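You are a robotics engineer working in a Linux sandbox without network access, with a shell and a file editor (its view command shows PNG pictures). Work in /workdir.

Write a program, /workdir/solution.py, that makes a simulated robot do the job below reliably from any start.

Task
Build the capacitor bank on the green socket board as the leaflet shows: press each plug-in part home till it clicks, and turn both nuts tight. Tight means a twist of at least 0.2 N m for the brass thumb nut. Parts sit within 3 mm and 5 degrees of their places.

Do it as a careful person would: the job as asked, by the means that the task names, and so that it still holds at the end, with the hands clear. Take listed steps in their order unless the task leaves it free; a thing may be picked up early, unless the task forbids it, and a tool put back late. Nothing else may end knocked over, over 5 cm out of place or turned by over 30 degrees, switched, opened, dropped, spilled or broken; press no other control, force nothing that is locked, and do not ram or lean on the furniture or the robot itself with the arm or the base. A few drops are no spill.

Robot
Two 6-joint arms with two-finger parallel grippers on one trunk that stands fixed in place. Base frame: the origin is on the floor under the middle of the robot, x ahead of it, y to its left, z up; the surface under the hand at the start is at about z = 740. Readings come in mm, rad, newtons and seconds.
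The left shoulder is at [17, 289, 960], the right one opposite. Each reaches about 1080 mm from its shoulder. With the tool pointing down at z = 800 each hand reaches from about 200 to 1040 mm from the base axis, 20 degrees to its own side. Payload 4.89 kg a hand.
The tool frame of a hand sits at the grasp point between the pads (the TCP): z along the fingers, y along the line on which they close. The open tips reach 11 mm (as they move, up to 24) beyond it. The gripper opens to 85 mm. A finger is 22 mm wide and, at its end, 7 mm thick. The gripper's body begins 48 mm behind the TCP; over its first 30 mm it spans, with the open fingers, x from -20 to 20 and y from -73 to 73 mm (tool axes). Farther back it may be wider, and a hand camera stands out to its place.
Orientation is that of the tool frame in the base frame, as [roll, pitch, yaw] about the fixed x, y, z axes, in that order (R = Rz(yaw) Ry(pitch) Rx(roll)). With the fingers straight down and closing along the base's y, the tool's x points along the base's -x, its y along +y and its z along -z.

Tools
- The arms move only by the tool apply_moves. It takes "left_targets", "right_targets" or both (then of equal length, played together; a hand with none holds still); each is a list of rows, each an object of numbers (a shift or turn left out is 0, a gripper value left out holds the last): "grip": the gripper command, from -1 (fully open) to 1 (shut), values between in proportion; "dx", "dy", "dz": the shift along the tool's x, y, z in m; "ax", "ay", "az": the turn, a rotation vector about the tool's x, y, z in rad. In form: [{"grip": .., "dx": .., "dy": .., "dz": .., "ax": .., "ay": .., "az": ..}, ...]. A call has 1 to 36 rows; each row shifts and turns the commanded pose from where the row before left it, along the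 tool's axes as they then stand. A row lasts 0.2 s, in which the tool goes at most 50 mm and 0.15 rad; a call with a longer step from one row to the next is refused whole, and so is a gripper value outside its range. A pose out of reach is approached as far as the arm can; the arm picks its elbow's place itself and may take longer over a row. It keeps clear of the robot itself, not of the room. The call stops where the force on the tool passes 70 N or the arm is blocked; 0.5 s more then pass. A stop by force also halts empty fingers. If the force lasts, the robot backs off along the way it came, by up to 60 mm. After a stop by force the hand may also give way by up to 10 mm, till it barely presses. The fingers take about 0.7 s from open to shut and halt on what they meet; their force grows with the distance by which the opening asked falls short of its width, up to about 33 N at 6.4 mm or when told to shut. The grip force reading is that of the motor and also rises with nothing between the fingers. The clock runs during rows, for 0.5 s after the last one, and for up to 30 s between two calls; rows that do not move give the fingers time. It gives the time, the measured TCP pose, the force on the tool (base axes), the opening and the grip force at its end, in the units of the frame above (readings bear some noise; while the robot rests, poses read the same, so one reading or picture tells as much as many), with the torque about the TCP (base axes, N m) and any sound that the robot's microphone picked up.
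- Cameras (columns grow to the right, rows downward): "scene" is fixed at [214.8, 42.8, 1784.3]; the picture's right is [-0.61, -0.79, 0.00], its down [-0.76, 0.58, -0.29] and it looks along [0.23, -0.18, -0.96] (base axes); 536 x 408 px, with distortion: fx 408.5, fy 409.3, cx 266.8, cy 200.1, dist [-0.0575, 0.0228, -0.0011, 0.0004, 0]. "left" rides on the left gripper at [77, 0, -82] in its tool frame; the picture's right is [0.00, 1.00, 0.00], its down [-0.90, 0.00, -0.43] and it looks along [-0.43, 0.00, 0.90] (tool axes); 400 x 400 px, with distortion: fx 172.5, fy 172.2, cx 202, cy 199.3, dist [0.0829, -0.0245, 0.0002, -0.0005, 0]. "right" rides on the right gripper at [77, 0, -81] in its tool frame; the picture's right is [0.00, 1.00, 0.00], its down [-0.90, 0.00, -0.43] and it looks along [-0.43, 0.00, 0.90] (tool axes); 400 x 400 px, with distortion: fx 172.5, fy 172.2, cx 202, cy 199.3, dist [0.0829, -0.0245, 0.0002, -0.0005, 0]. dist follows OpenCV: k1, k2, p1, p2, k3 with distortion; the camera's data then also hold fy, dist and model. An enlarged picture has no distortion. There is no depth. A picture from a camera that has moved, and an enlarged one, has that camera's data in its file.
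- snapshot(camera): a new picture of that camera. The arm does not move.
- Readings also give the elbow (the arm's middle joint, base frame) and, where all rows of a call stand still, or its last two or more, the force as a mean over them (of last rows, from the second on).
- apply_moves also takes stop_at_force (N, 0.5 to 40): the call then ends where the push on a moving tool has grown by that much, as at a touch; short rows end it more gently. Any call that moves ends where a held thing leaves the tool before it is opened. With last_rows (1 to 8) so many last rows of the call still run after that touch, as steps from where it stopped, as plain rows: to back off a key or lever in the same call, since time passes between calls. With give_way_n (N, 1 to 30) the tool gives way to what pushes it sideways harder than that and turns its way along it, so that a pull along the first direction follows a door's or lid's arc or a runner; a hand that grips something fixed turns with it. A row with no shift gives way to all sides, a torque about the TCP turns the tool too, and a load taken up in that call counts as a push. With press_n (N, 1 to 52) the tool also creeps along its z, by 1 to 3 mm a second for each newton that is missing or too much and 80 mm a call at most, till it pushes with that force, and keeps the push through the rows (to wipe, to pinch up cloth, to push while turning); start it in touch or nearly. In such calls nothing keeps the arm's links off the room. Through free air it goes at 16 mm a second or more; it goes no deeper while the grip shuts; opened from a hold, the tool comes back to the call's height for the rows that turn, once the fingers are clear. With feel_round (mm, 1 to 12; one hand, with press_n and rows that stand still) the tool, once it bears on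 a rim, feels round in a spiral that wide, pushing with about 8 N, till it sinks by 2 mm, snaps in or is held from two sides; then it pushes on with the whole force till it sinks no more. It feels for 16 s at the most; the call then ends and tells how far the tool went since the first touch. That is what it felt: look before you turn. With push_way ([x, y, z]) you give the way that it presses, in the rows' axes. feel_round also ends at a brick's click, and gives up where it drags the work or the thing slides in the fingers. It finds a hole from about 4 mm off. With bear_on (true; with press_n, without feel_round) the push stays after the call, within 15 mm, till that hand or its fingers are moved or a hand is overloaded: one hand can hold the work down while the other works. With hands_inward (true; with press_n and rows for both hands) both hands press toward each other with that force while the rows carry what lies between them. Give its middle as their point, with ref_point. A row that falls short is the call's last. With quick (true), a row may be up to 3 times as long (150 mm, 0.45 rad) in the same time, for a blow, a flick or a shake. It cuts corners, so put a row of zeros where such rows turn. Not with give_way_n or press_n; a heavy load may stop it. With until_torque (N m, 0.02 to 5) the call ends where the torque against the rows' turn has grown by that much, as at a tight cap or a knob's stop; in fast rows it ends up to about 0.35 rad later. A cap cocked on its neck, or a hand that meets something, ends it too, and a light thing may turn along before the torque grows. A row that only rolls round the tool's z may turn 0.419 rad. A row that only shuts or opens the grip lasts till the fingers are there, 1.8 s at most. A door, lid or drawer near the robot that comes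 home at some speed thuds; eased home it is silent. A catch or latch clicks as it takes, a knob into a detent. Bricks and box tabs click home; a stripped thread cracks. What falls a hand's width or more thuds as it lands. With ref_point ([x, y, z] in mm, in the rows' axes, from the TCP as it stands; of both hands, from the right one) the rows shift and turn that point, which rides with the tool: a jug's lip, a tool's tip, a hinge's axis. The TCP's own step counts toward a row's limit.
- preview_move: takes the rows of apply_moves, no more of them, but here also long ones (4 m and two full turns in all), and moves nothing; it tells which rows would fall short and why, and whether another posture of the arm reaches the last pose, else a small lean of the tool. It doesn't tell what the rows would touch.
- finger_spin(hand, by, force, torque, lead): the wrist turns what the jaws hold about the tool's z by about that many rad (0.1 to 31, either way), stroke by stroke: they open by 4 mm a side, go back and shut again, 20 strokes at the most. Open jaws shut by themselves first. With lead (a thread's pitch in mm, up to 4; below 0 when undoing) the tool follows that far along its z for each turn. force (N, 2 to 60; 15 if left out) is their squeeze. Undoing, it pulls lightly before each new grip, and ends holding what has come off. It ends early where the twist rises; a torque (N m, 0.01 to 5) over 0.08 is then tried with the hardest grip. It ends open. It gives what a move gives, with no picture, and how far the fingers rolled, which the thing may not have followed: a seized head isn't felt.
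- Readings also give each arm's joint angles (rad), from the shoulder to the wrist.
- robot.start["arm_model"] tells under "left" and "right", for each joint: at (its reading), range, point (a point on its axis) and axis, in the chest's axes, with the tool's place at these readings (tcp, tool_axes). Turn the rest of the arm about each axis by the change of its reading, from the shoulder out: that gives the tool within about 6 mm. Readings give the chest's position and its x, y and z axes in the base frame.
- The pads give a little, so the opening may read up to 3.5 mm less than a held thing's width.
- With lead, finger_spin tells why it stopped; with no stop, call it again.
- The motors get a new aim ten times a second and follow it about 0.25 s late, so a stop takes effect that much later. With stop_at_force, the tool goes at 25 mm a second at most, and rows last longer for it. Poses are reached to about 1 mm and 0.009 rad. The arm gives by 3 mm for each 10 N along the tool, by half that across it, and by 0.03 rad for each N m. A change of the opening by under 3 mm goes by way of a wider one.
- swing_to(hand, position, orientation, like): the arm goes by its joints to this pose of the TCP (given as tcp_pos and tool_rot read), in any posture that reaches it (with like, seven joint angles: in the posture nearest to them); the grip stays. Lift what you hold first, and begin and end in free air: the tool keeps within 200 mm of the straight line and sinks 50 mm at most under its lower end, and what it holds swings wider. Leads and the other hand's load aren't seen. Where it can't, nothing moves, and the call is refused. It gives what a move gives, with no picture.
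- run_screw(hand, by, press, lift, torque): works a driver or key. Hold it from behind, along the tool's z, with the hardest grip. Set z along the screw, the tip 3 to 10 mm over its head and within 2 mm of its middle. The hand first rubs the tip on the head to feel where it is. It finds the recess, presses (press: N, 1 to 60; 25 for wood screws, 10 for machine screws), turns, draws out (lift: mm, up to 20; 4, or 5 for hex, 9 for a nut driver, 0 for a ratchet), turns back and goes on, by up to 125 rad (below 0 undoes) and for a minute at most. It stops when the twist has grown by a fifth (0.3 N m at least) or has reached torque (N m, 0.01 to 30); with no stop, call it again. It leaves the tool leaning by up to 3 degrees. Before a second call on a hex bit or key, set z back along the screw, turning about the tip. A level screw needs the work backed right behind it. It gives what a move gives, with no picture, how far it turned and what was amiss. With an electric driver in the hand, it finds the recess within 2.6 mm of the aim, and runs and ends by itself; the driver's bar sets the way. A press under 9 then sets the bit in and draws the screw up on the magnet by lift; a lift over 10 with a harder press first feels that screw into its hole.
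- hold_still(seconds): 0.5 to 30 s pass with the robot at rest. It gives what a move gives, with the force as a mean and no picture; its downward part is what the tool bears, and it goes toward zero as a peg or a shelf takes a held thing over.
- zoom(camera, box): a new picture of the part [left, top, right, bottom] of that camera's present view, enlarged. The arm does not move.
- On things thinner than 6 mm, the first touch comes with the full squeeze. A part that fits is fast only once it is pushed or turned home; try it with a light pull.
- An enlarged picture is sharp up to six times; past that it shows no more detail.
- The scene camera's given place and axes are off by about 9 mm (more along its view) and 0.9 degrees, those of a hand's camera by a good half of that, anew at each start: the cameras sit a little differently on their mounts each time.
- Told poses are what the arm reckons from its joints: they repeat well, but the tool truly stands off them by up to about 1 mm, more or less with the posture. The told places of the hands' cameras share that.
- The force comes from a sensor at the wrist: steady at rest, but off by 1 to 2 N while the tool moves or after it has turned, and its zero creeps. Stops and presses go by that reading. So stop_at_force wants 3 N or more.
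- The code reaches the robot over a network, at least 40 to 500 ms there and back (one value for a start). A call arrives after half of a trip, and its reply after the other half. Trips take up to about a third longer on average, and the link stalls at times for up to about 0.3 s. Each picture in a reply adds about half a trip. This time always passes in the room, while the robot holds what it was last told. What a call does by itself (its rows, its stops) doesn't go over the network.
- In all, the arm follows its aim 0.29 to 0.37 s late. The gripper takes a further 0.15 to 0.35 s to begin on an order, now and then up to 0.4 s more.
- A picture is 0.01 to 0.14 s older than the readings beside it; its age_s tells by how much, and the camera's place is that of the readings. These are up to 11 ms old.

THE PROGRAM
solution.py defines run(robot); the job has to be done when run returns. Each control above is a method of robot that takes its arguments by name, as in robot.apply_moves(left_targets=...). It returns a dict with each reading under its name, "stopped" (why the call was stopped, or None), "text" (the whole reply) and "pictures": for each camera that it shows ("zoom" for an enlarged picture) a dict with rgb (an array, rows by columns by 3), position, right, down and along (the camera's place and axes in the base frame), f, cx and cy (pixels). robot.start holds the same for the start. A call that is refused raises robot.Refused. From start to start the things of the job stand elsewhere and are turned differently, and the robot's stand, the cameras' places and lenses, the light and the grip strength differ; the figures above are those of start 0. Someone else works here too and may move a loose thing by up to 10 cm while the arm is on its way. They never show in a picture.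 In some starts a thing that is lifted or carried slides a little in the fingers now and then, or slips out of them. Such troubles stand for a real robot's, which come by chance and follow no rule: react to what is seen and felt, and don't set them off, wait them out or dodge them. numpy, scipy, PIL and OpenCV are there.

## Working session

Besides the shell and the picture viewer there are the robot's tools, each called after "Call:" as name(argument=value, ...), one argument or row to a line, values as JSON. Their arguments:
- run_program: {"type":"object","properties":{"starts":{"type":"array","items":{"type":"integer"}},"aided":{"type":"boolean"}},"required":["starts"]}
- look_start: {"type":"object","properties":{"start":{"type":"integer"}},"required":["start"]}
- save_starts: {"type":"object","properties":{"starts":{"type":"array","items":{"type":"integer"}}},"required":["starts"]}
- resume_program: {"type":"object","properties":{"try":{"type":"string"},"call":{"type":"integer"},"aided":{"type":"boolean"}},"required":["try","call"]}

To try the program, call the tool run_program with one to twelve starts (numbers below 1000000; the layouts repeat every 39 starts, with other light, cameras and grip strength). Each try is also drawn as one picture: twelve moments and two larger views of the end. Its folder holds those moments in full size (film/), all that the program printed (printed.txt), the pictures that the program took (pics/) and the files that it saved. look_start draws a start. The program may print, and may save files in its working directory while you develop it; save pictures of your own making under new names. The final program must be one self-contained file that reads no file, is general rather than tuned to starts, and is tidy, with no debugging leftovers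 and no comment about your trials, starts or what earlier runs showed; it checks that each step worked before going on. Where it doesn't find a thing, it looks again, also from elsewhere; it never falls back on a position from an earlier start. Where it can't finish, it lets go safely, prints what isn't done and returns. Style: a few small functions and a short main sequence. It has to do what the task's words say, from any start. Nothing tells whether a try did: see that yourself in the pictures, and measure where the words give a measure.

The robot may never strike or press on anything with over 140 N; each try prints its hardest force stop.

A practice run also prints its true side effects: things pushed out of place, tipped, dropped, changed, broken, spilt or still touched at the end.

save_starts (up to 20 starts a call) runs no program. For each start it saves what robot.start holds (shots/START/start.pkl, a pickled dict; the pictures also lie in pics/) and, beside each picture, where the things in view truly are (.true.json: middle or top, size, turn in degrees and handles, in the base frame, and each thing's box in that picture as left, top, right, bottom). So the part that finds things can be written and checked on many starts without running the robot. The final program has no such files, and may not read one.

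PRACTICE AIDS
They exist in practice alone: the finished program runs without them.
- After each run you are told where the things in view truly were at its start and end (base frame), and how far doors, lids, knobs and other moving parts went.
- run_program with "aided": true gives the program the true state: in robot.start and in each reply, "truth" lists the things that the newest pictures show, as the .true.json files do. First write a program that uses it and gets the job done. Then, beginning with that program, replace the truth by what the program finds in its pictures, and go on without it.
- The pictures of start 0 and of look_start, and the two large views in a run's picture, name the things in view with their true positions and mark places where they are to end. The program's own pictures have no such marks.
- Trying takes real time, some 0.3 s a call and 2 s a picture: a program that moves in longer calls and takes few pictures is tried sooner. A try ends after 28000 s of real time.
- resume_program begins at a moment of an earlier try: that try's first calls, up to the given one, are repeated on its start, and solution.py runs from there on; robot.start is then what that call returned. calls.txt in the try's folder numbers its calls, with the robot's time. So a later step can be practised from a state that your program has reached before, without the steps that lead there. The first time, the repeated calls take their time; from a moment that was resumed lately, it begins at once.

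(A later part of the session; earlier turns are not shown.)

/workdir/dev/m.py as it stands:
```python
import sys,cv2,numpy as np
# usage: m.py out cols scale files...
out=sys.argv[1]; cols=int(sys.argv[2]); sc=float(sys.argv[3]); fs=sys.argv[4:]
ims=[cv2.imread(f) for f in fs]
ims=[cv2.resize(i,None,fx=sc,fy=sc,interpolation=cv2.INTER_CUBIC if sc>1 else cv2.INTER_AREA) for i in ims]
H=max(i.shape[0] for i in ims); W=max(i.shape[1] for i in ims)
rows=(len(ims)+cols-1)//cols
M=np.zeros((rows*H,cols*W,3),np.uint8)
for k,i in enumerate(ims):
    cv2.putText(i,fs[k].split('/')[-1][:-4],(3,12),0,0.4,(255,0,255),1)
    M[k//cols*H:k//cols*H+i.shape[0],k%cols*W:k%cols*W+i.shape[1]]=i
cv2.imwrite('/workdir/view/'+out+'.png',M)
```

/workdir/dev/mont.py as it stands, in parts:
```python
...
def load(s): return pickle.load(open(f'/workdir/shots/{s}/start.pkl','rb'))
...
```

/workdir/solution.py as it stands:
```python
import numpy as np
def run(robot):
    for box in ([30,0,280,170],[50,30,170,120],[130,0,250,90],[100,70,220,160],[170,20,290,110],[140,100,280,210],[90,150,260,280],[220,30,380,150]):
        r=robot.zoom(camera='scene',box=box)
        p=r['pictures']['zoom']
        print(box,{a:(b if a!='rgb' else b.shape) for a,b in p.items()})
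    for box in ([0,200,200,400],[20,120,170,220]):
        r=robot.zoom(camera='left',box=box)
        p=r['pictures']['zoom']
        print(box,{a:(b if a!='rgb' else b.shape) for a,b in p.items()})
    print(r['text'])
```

View /workdir/view/scene6.png

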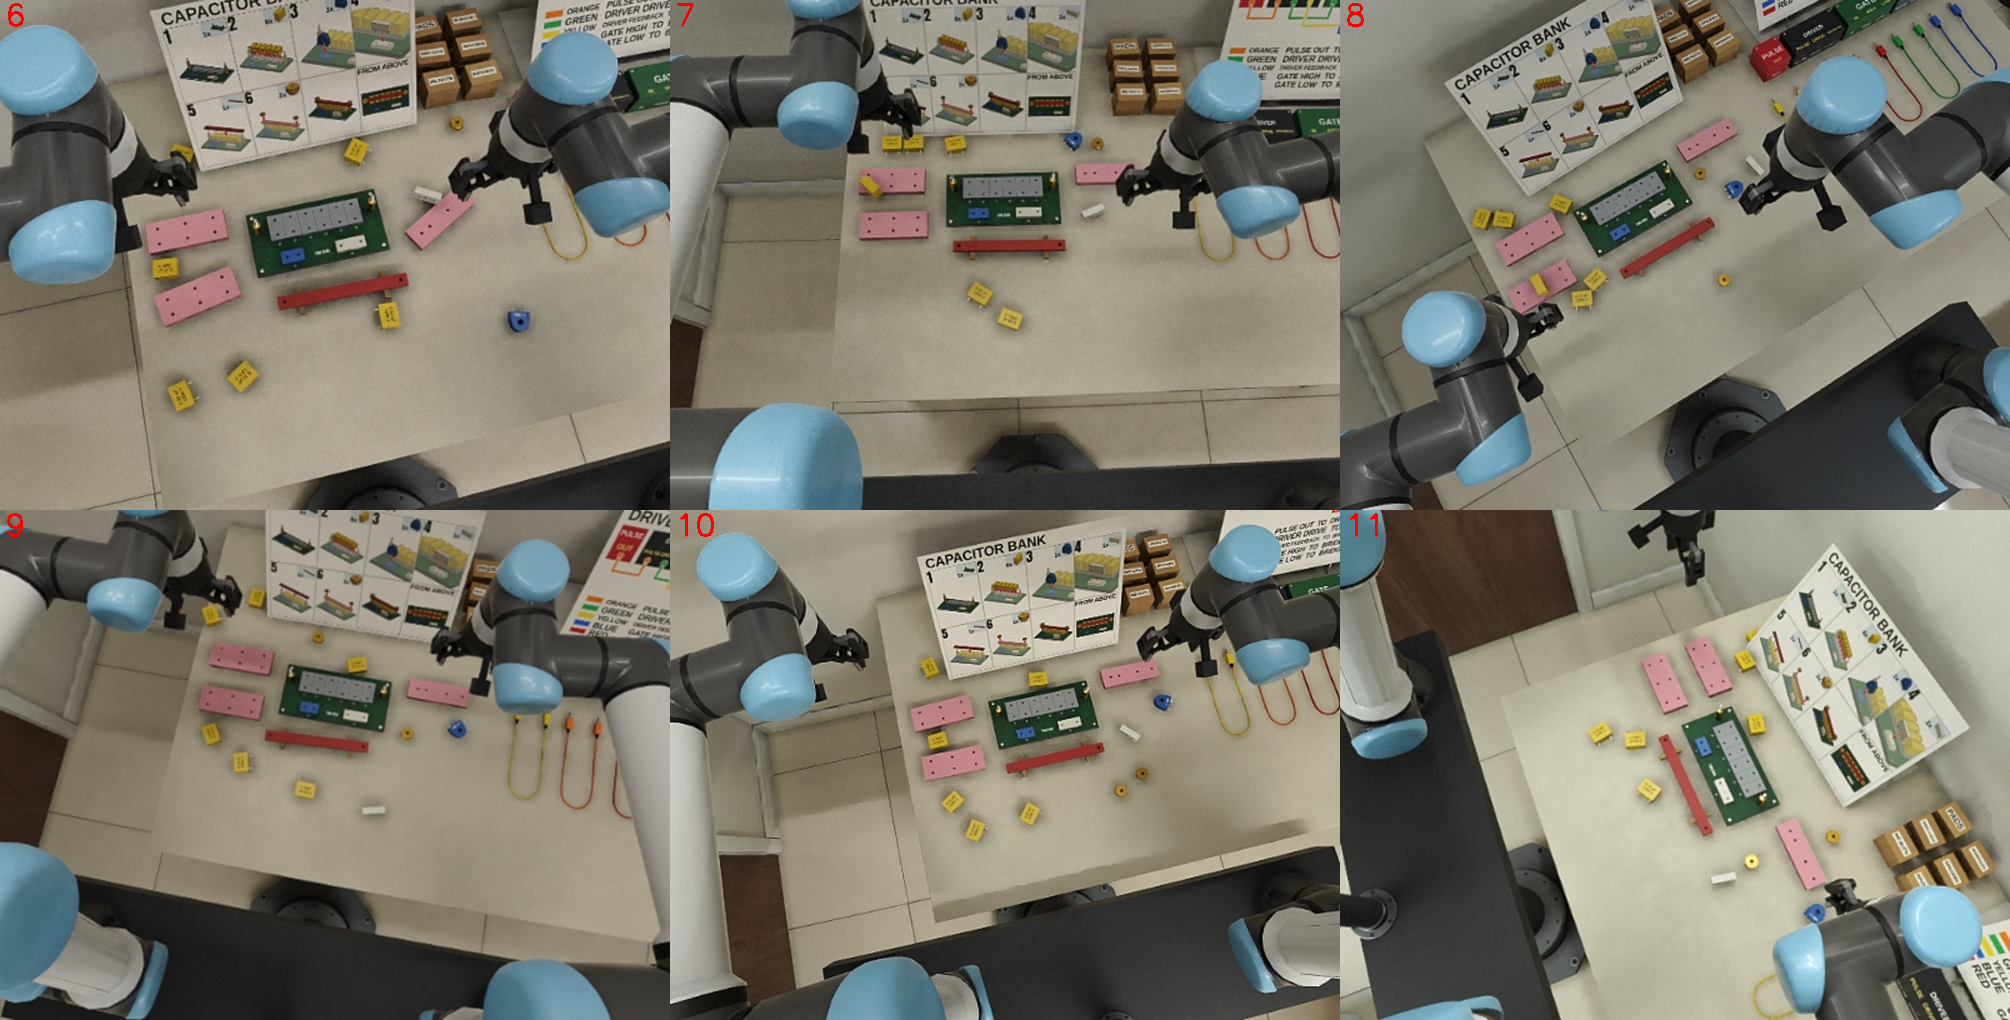

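View /workdir/view/scene12.png

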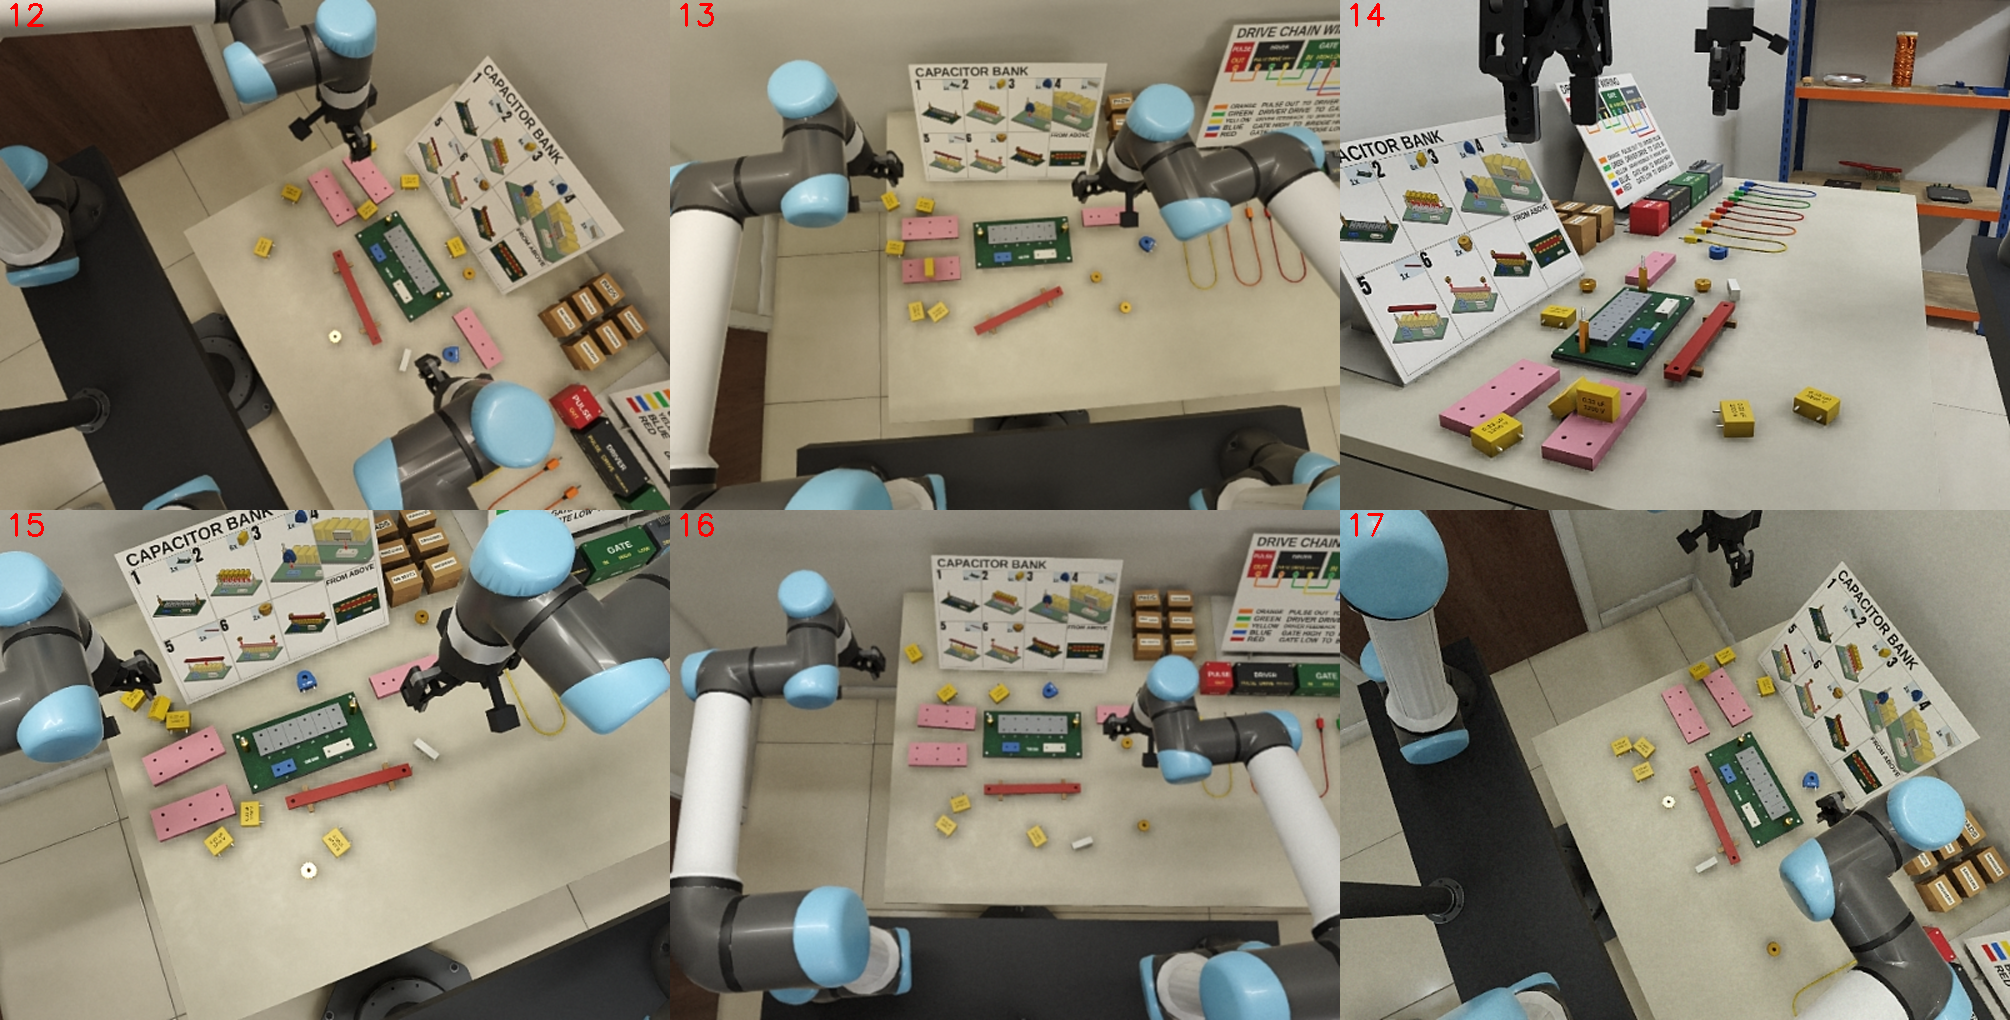

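View /workdir/view/scene24.png

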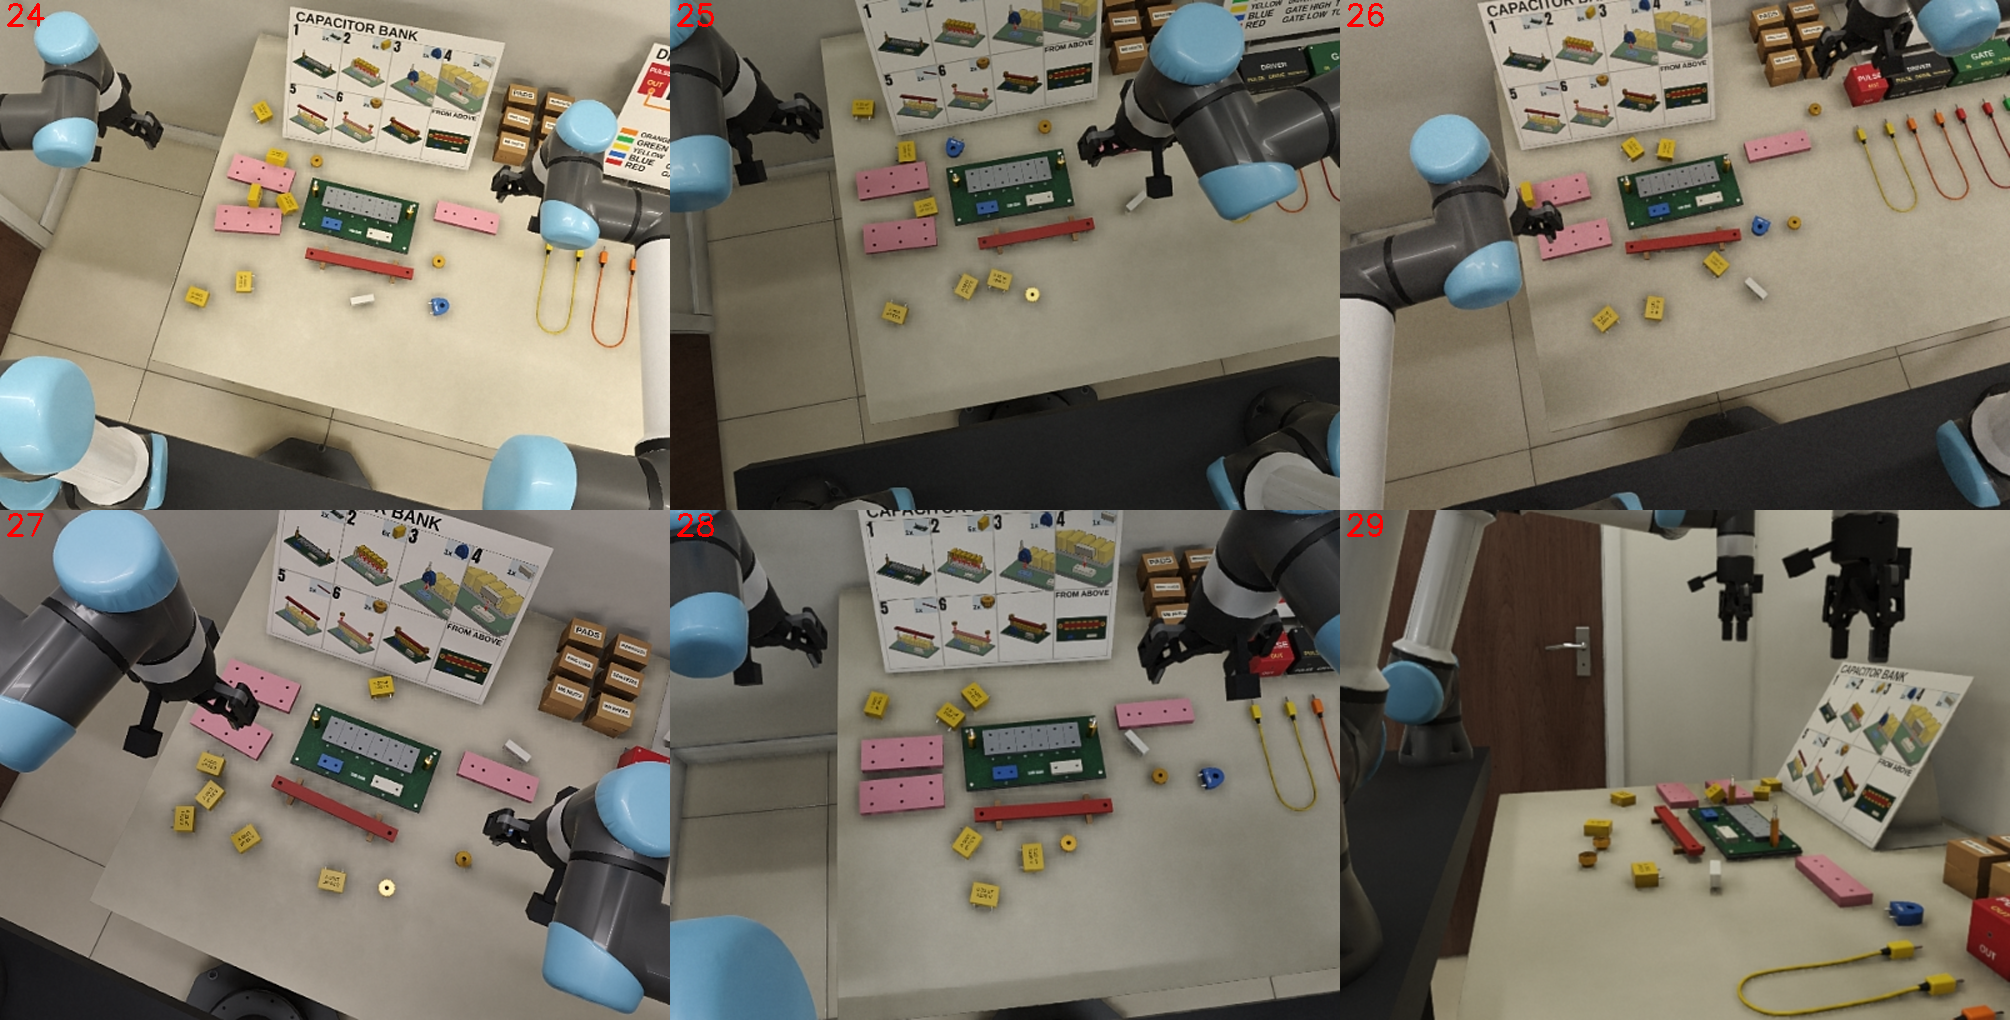

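```bash
cd /workdir; python3 - <<'E'
import json,pickle,numpy as np
seen=set()
for s in range(39):
    for c in ('scene','left','right'):
        for t in json.load(open(f'shots/{s}/pics/000_{c}.true.json'))['things']:
            if t['name'] not in seen:
                seen.add(t['name']); print(s,t)
for s in range(39):
    d=pickle.load(open(f'shots/{s}/start.pkl','rb'))
    p=d['pictures']
    print(s,d['left_tcp_pos'],d['right_tcp_pos'],p['scene']['position'],p['scene']['f'],p['scene']['rgb'].shape[:2],p['left']['f'],p['right']['f'],p['left']['rgb'].shape[:2],d['chest position'][2])
E
```

```text
0 {'name': 'red clamp bar', 'centre': [540.0, -152.0, 755.0], 'size': [228.0, 22.0, 10.0], 'yaw': -91.0, 'tilt': 0, 'foot_top_z': [750.0, 760.0], 'box': [202, 151, 276, 205]}
0 {'name': 'yellow tank capacitor', 'centre': [657.0, 75.0, 755.0], 'size': [20.0, 42.0, 40.0], 'yaw': 179.0, 'tilt': 56, 'foot_top_z': [735.0, 775.0], 'box': [133, 182, 154, 203]}
0 {'name': 'blue current sensor', 'centre': [784.0, -473.0, 748.0], 'size': [34.0, 16.0, 42.0], 'yaw': 18.0, 'tilt': 90, 'foot_top_z': [740.0, 756.0], 'box': [271, 48, 285, 62]}
0 {'name': 'white bleeder resistor', 'centre': [512.0, -413.0, 753.0], 'size': [48.0, 14.0, 27.0], 'yaw': 88.0, 'tilt': 0, 'foot_top_z': [740.0, 766.0], 'box': [313, 124, 330, 139]}
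0 {'name': 'brass thumb nut', 'centre': [569.0, -385.0, 749.0], 'size': [26.0, 26.0, 18.0], 'yaw': -6.0, 'tilt': 0, 'foot_top_z': [740.0, 758.0], 'box': [296, 118, 305, 128]}
0 {'name': 'antistatic pad', 'centre': [595.0, 108.0, 747.0], 'size': [140.0, 56.0, 15.0], 'yaw': -90.0, 'tilt': 0, 'foot_top_z': [740.0, 755.0], 'box': [119, 195, 176, 244]}
0 {'name': 'yellow patch lead', 'centre': [576.0, -564.0, 743.0], 'corners': [[510.0, -540.0, 742.0], [510.0, -588.0, 742.0], [666.0, -597.0, 747.0], [666.0, -531.0, 747.0]], 'top_z': 747.0, 'box': [318, 72, 367, 111]}
0 {'name': 'yellow patch plug', 'centre': [690.0, -531.0, 747.0], 'size': [14.0, 14.0, 47.0], 'yaw': -90.0, 'tilt': 90, 'foot_top_z': [740.0, 754.0]}
1 {'name': 'socket board', 'centre': [600.0, -20.0, 778.0], 'size': [240.0, 120.0, 76.0], 'yaw': -90.0, 'tilt': 0, 'foot_top_z': [740.0, 816.0], 'box': [221, 153, 311, 197]}
1 {'name': 'bar rest', 'centre': [483.0, -78.0, 745.0], 'size': [160.0, 50.0, 10.0], 'yaw': -81.0, 'tilt': 0, 'foot_top_z': [740.0, 750.0], 'box': [257, 203, 320, 232]}
2 {'name': 'small parts carton', 'centre': [825.0, -342.0, 785.0], 'size': [62.0, 44.0, 30.0], 'yaw': -88.0, 'tilt': 0, 'foot_top_z': [770.0, 800.0], 'box': [364, 54, 397, 83]}
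0 [613.0, 98.3, 1039.5] [529.0, -386.4, 1013.1] [ 214.8   42.8 1784.3] 408.5 (408, 536) 172.5 172.5 (400, 400) 960.0
1 [537.3, 159.4, 1004.9] [524.2, -198.0, 1071.6] [ 208.4    6.4 2110.2] 522.6 (408, 536) 172.5 172.5 (400, 400) 960.0
2 [706.9, 313.7, 1010.6] [706.7, -311.5, 1020.7] [ 287.   151.4 1758.5] 463.0 (408, 536) 172.5 172.5 (400, 400) 959.9
3 [633.1, 218.0, 1031.0] [547.4, -234.5, 1085.8] [ 452.    48.  1806.5] 355.6 (408, 536) 172.5 172.5 (400, 400) 959.8
4 [551.5, 102.6, 1016.3] [609.2, -354.4, 1032.0] [ 395.    -4.  1833.1] 375.7 (408, 536) 172.5 172.5 (400, 400) 959.9
5 [615.6, 230.7, 1083.6] [645.6, -250.6, 1018.8] [ 391.3  -29.1 1735.4] 445.9 (408, 536) 172.5 172.5 (400, 400) 959.9
6 [624.1, 252.8, 1067.0] [579.9, -213.0, 987.5] [ 311.6   92.1 1736. ] 468.9 (408, 536) 172.5 172.5 (400, 400) 960.0
7 [680.5, 279.9, 1042.7] [584.2, -163.6, 983.5] [ 227.1   99.3 1743. ] 416.4 (408, 536) 172.5 172.5 (400, 400) 960.0
8 [522.2, 204.0, 1003.3] [504.2, -244.4, 1075.3] [ 386.1   19.6 1756.9] 387.3 (408, 536) 172.5 172.5 (400, 400) 960.0
9 [690.1, 273.7, 1008.4] [675.1, -198.7, 994.3] [ 314.1  -25.  1774. ] 380.3 (408, 536) 172.5 172.5 (400, 400) 959.9
10 [665.6, 352.8, 1063.4] [600.9, -244.5, 987.4] [ 302.3  124.4 1767.1] 362.1 (408, 536) 172.5 172.5 (400, 400) 960.0
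11 [675.5, 364.9, 984.3] [643.4, -338.6, 984.2] [ 409.2 -239.9 1762.6] 416.7 (408, 536) 172.5 172.5 (400, 400) 960.1
12 [619.7, 163.2, 1012.0] [513.9, -308.3, 1029.0] [ 407.2 -172.6 1729.5] 351.2 (408, 536) 172.5 172.5 (400, 400) 960.1
13 [656.3, 327.7, 1037.7] [606.0, -116.7, 1018.9] [ 327.4  110.5 1770.3] 338.9 (408, 536) 172.5 172.5 (400, 400) 959.8
14 [567.1, 268.0, 1081.4] [595.1, -354.8, 1029.2] [ 337.3  690.1 1143.2] 509.6 (408, 536) 172.5 172.5 (400, 400) 959.9
15 [719.1, 276.6, 988.9] [541.6, -144.8, 1065.3] [ 317.4  108.7 1741.1] 457.4 (408, 536) 172.5 172.5 (400, 400) 960.0
16 [604.6, 341.1, 1084.4] [516.2, -218.9, 995.4] [ 122.9   46.1 2135.3] 484.0 (408, 536) 172.5 172.5 (400, 400) 959.7
17 [700.3, 301.6, 1019.3] [612.6, -248.2, 1010.1] [ 345.7 -221.8 1777.5] 374.1 (408, 536) 172.5 172.5 (400, 400) 959.9
18 [692.7, 278.3, 983.0] [699.0, -317.0, 1005.4] [ 219.    25.  1740.8] 457.4 (408, 536) 172.5 172.5 (400, 400) 959.9
19 [701.0, 385.4, 1053.0] [540.2, -150.1, 1054.1] [ 260.7  159.4 1724.6] 470.5 (408, 536) 172.5 172.5 (400, 400) 960.1
20 [714.1, 354.8, 1013.3] [675.4, -253.6, 1061.5] [ 306.1  190.9 1746.3] 422.7 (408, 536) 172.5 172.5 (400, 400) 960.0
21 [649.7, 403.3, 1077.8] [542.7, -140.2, 1005.1] [ 267.5  319.9 1781.5] 471.7 (408, 536) 172.5 172.5 (400, 400) 959.9
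22 [530.3, 180.8, 986.8] [569.4, -323.2, 1068.0] [ 265.6 -221.3 1744.2] 366.6 (408, 536) 172.5 172.5 (400, 400) 960.1
23 [533.8, 171.2, 1070.7] [548.3, -285.4, 1012.1] [ 133.1 -119.5 1699.5] 447.3 (408, 536) 172.5 172.5 (400, 400) 960.0
24 [626.7, 440.5, 1056.1] [702.9, -260.7, 1007.0] [ 210.6  -30.6 2075.2] 522.6 (408, 536) 172.5 172.5 (400, 400) 959.9
25 [627.6, 305.7, 1070.5] [534.5, -168.8, 1041.6] [ 311.1   51.4 1756.6] 416.0 (408, 536) 172.5 172.5 (400, 400) 959.9
26 [512.7, 316.0, 989.2] [672.5, -258.3, 1031.7] [ 180.3  152.6 1768.9] 435.7 (408, 536) 172.5 172.5 (400, 400) 960.0
27 [536.7, 160.8, 1090.5] [544.6, -272.5, 992.8] [ 367.8  -84.3 1710.4] 457.6 (408, 536) 172.5 172.5 (400, 400) 960.1
28 [660.6, 379.6, 1001.2] [543.4, -137.7, 1083.3] [ 204.   123.  1673.9] 466.1 (408, 536) 172.5 172.5 (400, 400) 960.0
29 [674.3, 253.9, 1061.1] [655.9, -270.6, 1047.6] [ 284.9 -926.9 1075.6] 483.0 (408, 536) 172.5 172.5 (400, 400) 960.1
30 [619.3, 334.3, 1059.3] [539.6, -152.4, 990.3] [ 197.7  114.2 1742.7] 461.7 (408, 536) 172.5 172.5 (400, 400) 960.0
31 [648.9, 373.7, 1031.6] [580.1, -221.1, 1037.4] [ 366.4  176.2 1760. ] 435.1 (408, 536) 172.5 172.5 (400, 400) 960.1
32 [583.1, 237.3, 1045.5] [594.8, -186.6, 1038.7] [ 432.5  -36.2 1796.4] 458.0 (408, 536) 172.5 172.5 (400, 400) 960.0
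33 [636.3, 327.1, 1047.8] [575.2, -219.6, 1000.3] [ 153.5  179.2 2009.7] 522.6 (408, 536) 172.5 172.5 (400, 400) 959.8
34 [538.5, 156.2, 1025.8] [632.2, -275.0, 1019.0] [ 355.1  -72.1 1742.3] 430.9 (408, 536) 172.5 172.5 (400, 400) 960.0
35 [629.0, 236.5, 1034.2] [516.6, -216.6, 1064.0] [ 413.2  -11.9 1789.3] 427.4 (408, 536) 172.5 172.5 (400, 400) 960.1
36 [527.8, 189.7, 1084.5] [637.4, -282.4, 1037.7] [ 215.8   53.1 1726.5] 461.9 (408, 536) 172.5 172.5 (400, 400) 960.0
37 [653.6, 152.1, 1027.3] [508.9, -235.3, 1044.2] [ 243.6   50.9 1753.4] 497.4 (408, 536) 172.5 172.5 (400, 400) 960.1
38 [665.4, 343.0, 1026.3] [620.1, -209.3, 982.9] [ 311.   192.8 1726.4] 465.2 (408, 536) 172.5 172.5 (400, 400) 960.1
```

```bash
cd /workdir; cat > dev/lib0.py <<'E'
import numpy as np, cv2, time, pickle
from scipy.spatial.transform import Rotation as Rot
np.set_printoptions(precision=2,suppress=True,linewidth=160)
DOWN=np.array([[-1.,0,0],[0,1,0],[0,0,-1]])
def Rz(a): return Rot.from_euler('z',a,degrees=True).as_matrix()
def Ry(a): return Rot.from_euler('y',a,degrees=True).as_matrix()
def Rx(a): return Rot.from_euler('x',a,degrees=True).as_matrix()
class Bot:
    def __init__(s,robot):
        s.r=robot; s.last=robot.start; s.log=[]
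    def pose(s,h):
        return np.array(s.last[h+'_tcp_pos']),Rot.from_euler('xyz',s.last[h+'_tool_rot']).as_matrix()
    def call(s,name,**k):
        t=time.time()
        r=getattr(s.r,name)(**k)
        if 'left_tcp_pos' in r: s.last=r
        s.dt=time.time()-t
        return r
    def move(s,h,p,R=None,grip=None,step=45,astep=.14,extra=0,**k):
        p0,R0=s.pose(h)
        if R is None: R=R0
        p=np.array(p,float)
        rv=Rot.from_matrix(R0.T@R).as_rotvec()
        n=max(1,int(np.ceil(max(np.linalg.norm(p-p0)/step,np.linalg.norm(rv)/astep))))
        rows=[];Rc=R0
        for i in range(n):
            d=Rc.T@(p-p0)/n/1000
            row=dict(dx=d[0],dy=d[1],dz=d[2],ax=rv[0]/n,ay=rv[1]/n,az=rv[2]/n)
            if grip is not None: row['grip']=grip
            rows.append({a:float(b) for a,b in row.items()}); Rc=Rc@Rot.from_rotvec(rv/n).as_matrix()
        rows+=[{'dx':0.}]*extra
        for i in range(0,len(rows),36):
            r=s.call('apply_moves',**{h+'_targets':rows[i:i+36]},**k)
            if r['stopped']: break
        p1,R1=s.pose(h)
        print(h,'move',p,'err',p1-p,np.round(np.degrees(Rot.from_matrix(R@R1.T).as_rotvec()),2),'F',r[h+'_force'],'w',r[h+'_grip_width'],r['stopped'],'t',r['t'],'%.2f'%s.dt,list(r['pictures']),[ (k,v) for k,v in r.items() if 'sound' in k])
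        return r
    def grip(s,h,g):
        r=s.call('apply_moves',**{h+'_targets':[{'grip':g}]})
        print(h,'grip',g,r[h+'_grip_width'],r[h+'_gripper_force'],r['t'])
        return r
    def zoom(s,c,box=None,tag=''):
        r=s.r.zoom(camera=c,box=[float(b) for b in box]) if box is not None else s.r.snapshot(camera=c)
        p=dict(list(r['pictures'].values())[0]); p['tag']=tag; p['cam']=c
        if c!='scene': p['tool']=s.pose(c)
        p['truth']=r.get('truth')
        s.log.append(p); return p
    def save(s,f='log.pkl'): pickle.dump(s.log,open(f,'wb'))
def proj(pic,P):
    P=np.atleast_2d(P)-pic['position']
    z=P@pic['along']
    return np.c_[pic['f']*(P@pic['right'])/z+pic['cx'],pic.get('fy',pic['f'])*(P@pic['down'])/z+pic['cy']]
E
cat > dev/e1.py <<'E'
def run(robot):
    b=Bot(robot)
    print(robot.start['truth'] if 'truth' in robot.start else None)
    r=b.move('right',[500,-450,1000],DOWN)
    print(r['text']); print([k for k in r])
    r=b.move('left',[600,-20,900],DOWN)
    print(r['text'])
    b.zoom('left')
    b.zoom('left',[60,60,340,340])
    b.zoom('left',[70,100,210,240])
    b.zoom('left',[190,100,330,240])
    r=b.move('left',[600,-20,900],Rz(90)@DOWN)
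    b.zoom('left')
    r=b.move('left',[600,-20,900],Rz(-90)@DOWN)
    b.zoom('left')
    r=b.move('left',[520,-20,800],DOWN@Ry(50))
    b.zoom('left')
    r=b.move('left',[520,-20,900],DOWN)
    r=b.move('left',[440,64,800],DOWN)
    b.zoom('left')
    b.zoom('left',[130,130,270,270])
    r=b.move('left',[440,64,950],DOWN)
    r=b.move('left',[500,100,950],DOWN@Ry(0))
    for g in (-1,-.5,0,.3,.6,1):
        b.grip('left',g); b.zoom('left')
    b.save()
E
cat dev/lib0.py dev/e1.py > solution.py
```

```text
(no output)
```

Call:
run_program(
  starts=[1],
  aided=true,
)

```text
start 1: the program ran to its end; ended at 35 s after 30 calls; force stops 0; side effects: none; picture: runs/005_start1/film.png
truly, at the start (base frame, mm): red clamp bar middle [483.0, -78.0, 755.0], turned -81.0 degrees; yellow tank capacitor middle [363.0, 156.0, 750.0], turned 124.0 degrees; yellow tank capacitor middle [440.0, 64.0, 750.0], turned -93.0 degrees; yellow tank capacitor middle [354.0, 87.0, 750.0], turned -23.0 degrees; yellow tank capacitor middle [317.0, 199.0, 750.0], turned -72.0 degrees; yellow tank capacitor middle [732.0, 295.0, 750.0], turned -46.0 degrees; yellow tank capacitor middle [707.0, 142.0, 750.0], turned 165.0 degrees; blue current sensor middle [704.0, 13.0, 748.0], turned -177.0 degrees; white bleeder resistor middle [566.0, -261.0, 753.0], turned 141.0 degrees; brass thumb nut middle [782.0, -192.0, 749.0], turned -73.0 degrees; brass thumb nut middle [762.0, -260.0, 749.0], turned 77.0 degrees; antistatic pad middle [545.0, 208.0, 747.0], turned -90.0 degrees; antistatic pad middle [648.0, 210.0, 747.0], turned -94.0 degrees; socket board middle [600.0, -20.0, 778.0], turned -90.0 degrees; bar rest middle [483.0, -78.0, 745.0], turned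 -81.0 degrees; antistatic pad middle [652.0, -246.0, 747.0], turned -90.0 degrees
truly, at the end (base frame, mm): red clamp bar middle [483.0, -78.0, 755.0], turned -81.0 degrees; yellow tank capacitor middle [363.0, 156.0, 750.0], turned 124.0 degrees; yellow tank capacitor middle [440.0, 64.0, 750.0], turned -93.0 degrees; yellow tank capacitor middle [354.0, 87.0, 750.0], turned -23.0 degrees; yellow tank capacitor middle [317.0, 199.0, 750.0], turned -72.0 degrees; yellow tank capacitor middle [732.0, 295.0, 750.0], turned -46.0 degrees; yellow tank capacitor middle [707.0, 142.0, 750.0], turned 165.0 degrees; blue current sensor middle [704.0, 13.0, 748.0], turned -177.0 degrees; white bleeder resistor middle [566.0, -261.0, 753.0], turned 141.0 degrees; brass thumb nut middle [782.0, -192.0, 749.0], turned -73.0 degrees; brass thumb nut middle [762.0, -260.0, 749.0], turned 77.0 degrees; antistatic pad middle [545.0, 208.0, 747.0], turned -90.0 degrees; socket board middle [600.0, -20.0, 778.0], turned -90.0 degrees; yellow patch lead middle [526.0, -464.0, 743.0]; bar rest middle [483.0, -78.0, 745.0], turned -81.0 degrees; antistatic pad middle [648.0, 210.0, 747.0], turned -94.0 degrees
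7, -0.382]
right_elbow: [18.9, -396.1, 1382.1]
right joints allow a turn about the tool's z of: [3.316, -2.618]
chest position: [0.1, -0.0, 960.0]
chest axes: [[1.0, -0.0001, 0.0], [0.0001, 1.0, -0.0001], [0.0, 0.0001, 1.0]]
['stopped', 'text', 't', 'left_tcp_pos', 'left_tool_rot', 'left_force', 'left_moment', 'left_grip_width', 'left_gripper_force', 'left_joint angles', 'left_elbow', 'right_tcp_pos', 'right_tool_rot', 'right_force', 'right_moment', 'right_grip_width', 'right_gripper_force', 'right_joint angles', 'right_elbow', "right joints allow a turn about the tool's z of", 'chest position', 'chest axes', 'truth', 'pictures']
left move [600. -20. 900.] err [ 0.1 -0.6  0.1] [-0.21  0.    0.09] F [-0.1, -0.3, 0.1] w 85.2 None t 3.9 1.59 [] []
t: 3.9
left_tcp_pos: [600.1, -20.6, 900.1]
left_tool_rot: [3.138, 0.0, 3.14]
left_force: [-0.1, -0.3, 0.1]
left_moment: [0.04, 0.01, -0.01]
left_grip_width: 85.2
left_gripper_force: 0.2
left_joint angles: [0.492, 0.581, 0.0, 1.447, 2.026, 1.574, 0.49]
left_elbow: [261.9, 304.1, 1314.9]
right_tcp_pos: [499.5, -449.9, 1000.7]
right_tool_rot: [-3.14, 0.0, -3.14]
right_force: [0.0, 0.1, 0.3]
right_moment: [0.01, 0.02, -0.01]
right_grip_width: 85.2
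right_gripper_force: 0.0
right_joint angles: [-0.377, -0.11, 0.0, 2.046, 1.936, 1.573, -0.377]
right_elbow: [18.9, -396.1, 1382.1]
left joints allow a turn about the tool's z of: [3.491, -2.443]
chest position: [0.0, 0.1, 960.0]
chest axes: [[1.0, -0.0001, 0.0001], [0.0001, 1.0, -0.0001], [-0.0001, 0.0001, 1.0]]
left move [600. -20. 900.] err [ 0.3 -0.3  0.3] [ 0.   -0.03 -0.33] F [3.0, 1.2, -2.1] w 85.2 None t 8.4 2.63 [] []
left move [600. -20. 900.] err [1.3 1.7 0.3] [  0.41   0.79 122.09] F [4.1, 1.4, -3.0] w 85.2 None t 11.2 1.82 [] []
left move [520. -20. 800.] err [-0.4  1.2  0.3] [ 0.06 -0.42  0.02] F [0.0, -1.1, -0.1] w 85.2 None t 16.3 3.52 [] []
left move [520. -20. 900.] err [-0.6 -0.2  0. ] [-0.21  0.23 -0.21] F [0.1, -0.2, 0.1] w 85.2 None t 18.9 1.45 [] []
left move [440.  64. 800.] err [-0.3  0.6 -0.3] [-0.09  0.29  0.38] F [-0.1, 0.0, 0.2] w 85.2 None t 20.6 1.25 [] []
left move [440.  64. 950.] err [ 1.9 -0.8  0.1] [ 0.09 -0.29 -0.09] F [0.3, 0.2, -0.7] w 85.2 None t 23.0 1.46 [] []
left move [500. 100. 950.] err [ 0.1 -0.1  0.1] [ 0.09 -0.11 -0.09] F [-0.1, 0.2, 0.4] w 85.2 None t 24.2 1.47 [] []
left grip -1 85.2 0.1 25.3
left grip -0.5 64.4 0.0 27.2
left grip 0 42.4 0.0 29.0
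left grip 0.3 30.4 0.0 30.6
left grip 0.6 17.2 0.1 32.4
left grip 1 0.0 28.5 34.3
```

```bash
cd /workdir; d=$(ls -d runs/* | tail -1); ls $d $d/pics; cut -c1-400 $d/printed.txt
```

```text
runs/005_start1:
calls.txt
film
film.png
log.pkl
pics
printed.txt
solution.py

runs/005_start1/pics:
000_left.json
000_left.png
000_right.json
000_right.png
000_scene.json
000_scene.png
003_left.json
003_left.png
004_zoom.json
004_zoom.png
005_zoom.json
005_zoom.png
006_zoom.json
006_zoom.png
009_left.json
009_left.png
012_left.json
012_left.png
015_left.json
015_left.png
018_left.json
018_left.png
019_zoom.json
019_zoom.png
024_left.json
024_left.png
026_left.json
026_left.png
029_left.json
029_left.png
031_left.json
031_left.png
033_left.json
033_left.png
036_left.json
036_left.png
[{'name': 'red clamp bar', 'centre': [483.0, -78.0, 755.0], 'size': [228.0, 22.0, 10.0], 'yaw': -81.0, 'tilt': 0, 'foot_top_z': [750.0, 760.0]}, {'name': 'yellow tank capacitor', 'centre': [363.0, 156.0, 750.0], 'size': [20.0, 42.0, 40.0], 'yaw': 124.0, 'tilt': 90, 'foot_top_z': [740.0, 760.0]}, {'name': 'yellow tank capacitor', 'centre': [440.0, 64.0, 750.0], 'size': [20.0, 42.0, 40.0], 'yaw': -9
right move [ 500. -450. 1000.] err [-0.5 -0.3  0.7] [-0.21 -0.   -0.09] F [-0.1, 0.3, -0.1] w 85.2 None t 2.0 1.73 [] []
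t: 2.0
left_tcp_pos: [537.3, 159.4, 1005.0]
left_tool_rot: [3.141, 0.002, 3.14]
left_force: [-0.1, 0.1, 0.3]
left_moment: [0.0, 0.0, -0.02]
left_grip_width: 85.2
left_gripper_force: 0.1
left_joint angles: [0.251, 0.138, 0.0, 1.782, 1.922, 1.571, 0.25]
left_elbow: [115.0, 398.9, 1380.9]
right_tcp_pos: [499.5, -450.3, 1000.7]
right_tool_rot: [3.138, 0.0, -3.14]
right_force: [-0.1, 0.3, -0.1]
right_moment: [-0.06, 0.0, -0.01]
right_grip_width: 85.2
right_gripper_force: 0.0
right_joint angles: [-0.38, -0.11, 0.0, 2.046, 1.934, 1.567, -0.382]
right_elbow: [18.9, -396.1, 1382.1]
right joints allow a turn about the tool's z of: [3.316, -2.618]
chest position: [0.1, -0.0, 960.0]
chest axes: [[1.0, -0.0001, 0.0], [0.0001, 1.0, -0.0001], [0.0, 0.0001, 1.0]]
['stopped', 'text', 't', 'left_tcp_pos', 'left_tool_rot', 'left_force', 'left_moment', 'left_grip_width', 'left_gripper_force', 'left_joint angles', 'left_elbow', 'right_tcp_pos', 'right_tool_rot', 'right_force', 'right_moment', 'right_grip_width', 'right_gripper_force', 'right_joint angles', 'right_elbow', "right joints allow a turn about the tool's z of", 'chest position', 'chest axes', 'truth',
left move [600. -20. 900.] err [ 0.1 -0.6  0.1] [-0.21  0.    0.09] F [-0.1, -0.3, 0.1] w 85.2 None t 3.9 1.59 [] []
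t: 3.9
left_tcp_pos: [600.1, -20.6, 900.1]
left_tool_rot: [3.138, 0.0, 3.14]
left_force: [-0.1, -0.3, 0.1]
left_moment: [0.04, 0.01, -0.01]
left_grip_width: 85.2
left_gripper_force: 0.2
left_joint angles: [0.492, 0.581, 0.0, 1.447, 2.026, 1.574, 0.49]
left_elbow: [261.9, 304.1, 1314.9]
right_tcp_pos: [499.5, -449.9, 1000.7]
right_tool_rot: [-3.14, 0.0, -3.14]
right_force: [0.0, 0.1, 0.3]
right_moment: [0.01, 0.02, -0.01]
right_grip_width: 85.2
right_gripper_force: 0.0
right_joint angles: [-0.377, -0.11, 0.0, 2.046, 1.936, 1.573, -0.377]
right_elbow: [18.9, -396.1, 1382.1]
left joints allow a turn about the tool's z of: [3.491, -2.443]
chest position: [0.0, 0.1, 960.0]
chest axes: [[1.0, -0.0001, 0.0001], [0.0001, 1.0, -0.0001], [-0.0001, 0.0001, 1.0]]
left move [600. -20. 900.] err [ 0.3 -0.3  0.3] [ 0.   -0.03 -0.33] F [3.0, 1.2, -2.1] w 85.2 None t 8.4 2.63 [] []
left move [600. -20. 900.] err [1.3 1.7 0.3] [  0.41   0.79 122.09] F [4.1, 1.4, -3.0] w 85.2 None t 11.2 1.82 [] []
left move [520. -20. 800.] err [-0.4  1.2  0.3] [ 0.06 -0.42  0.02] F [0.0, -1.1, -0.1] w 85.2 None t 16.3 3.52 [] []
left move [520. -20. 900.] err [-0.6 -0.2  0. ] [-0.21  0.23 -0.21] F [0.1, -0.2, 0.1] w 85.2 None t 18.9 1.45 [] []
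left move [440.  64. 800.] err [-0.3  0.6 -0.3] [-0.09  0.29  0.38] F [-0.1, 0.0, 0.2] w 85.2 None t 20.6 1.25 [] []
left move [440.  64. 950.] err [ 1.9 -0.8  0.1] [ 0.09 -0.29 -0.09] F [0.3, 0.2, -0.7] w 85.2 None t 23.0 1.46 [] []
left move [500. 100. 950.] err [ 0.1 -0.1  0.1] [ 0.09 -0.11 -0.09] F [-0.1, 0.2, 0.4] w 85.2 None t 24.2 1.47 [] []
left grip -1 85.2 0.1 25.3
left grip -0.5 64.4 0.0 27.2
left grip 0 42.4 0.0 29.0
left grip 0.3 30.4 0.0 30.6
left grip 0.6 17.2 0.1 32.4
left grip 1 0.0 28.5 34.3
```

```bash
cd /workdir; d=runs/005_start1; python3 dev/m.py a 4 1.25 $d/pics/00[3-9]*.png $d/pics/01*.png $d/pics/024*.png $d/pics/029*.png  $d/pics/036*.png
```

```text
(no output)
```

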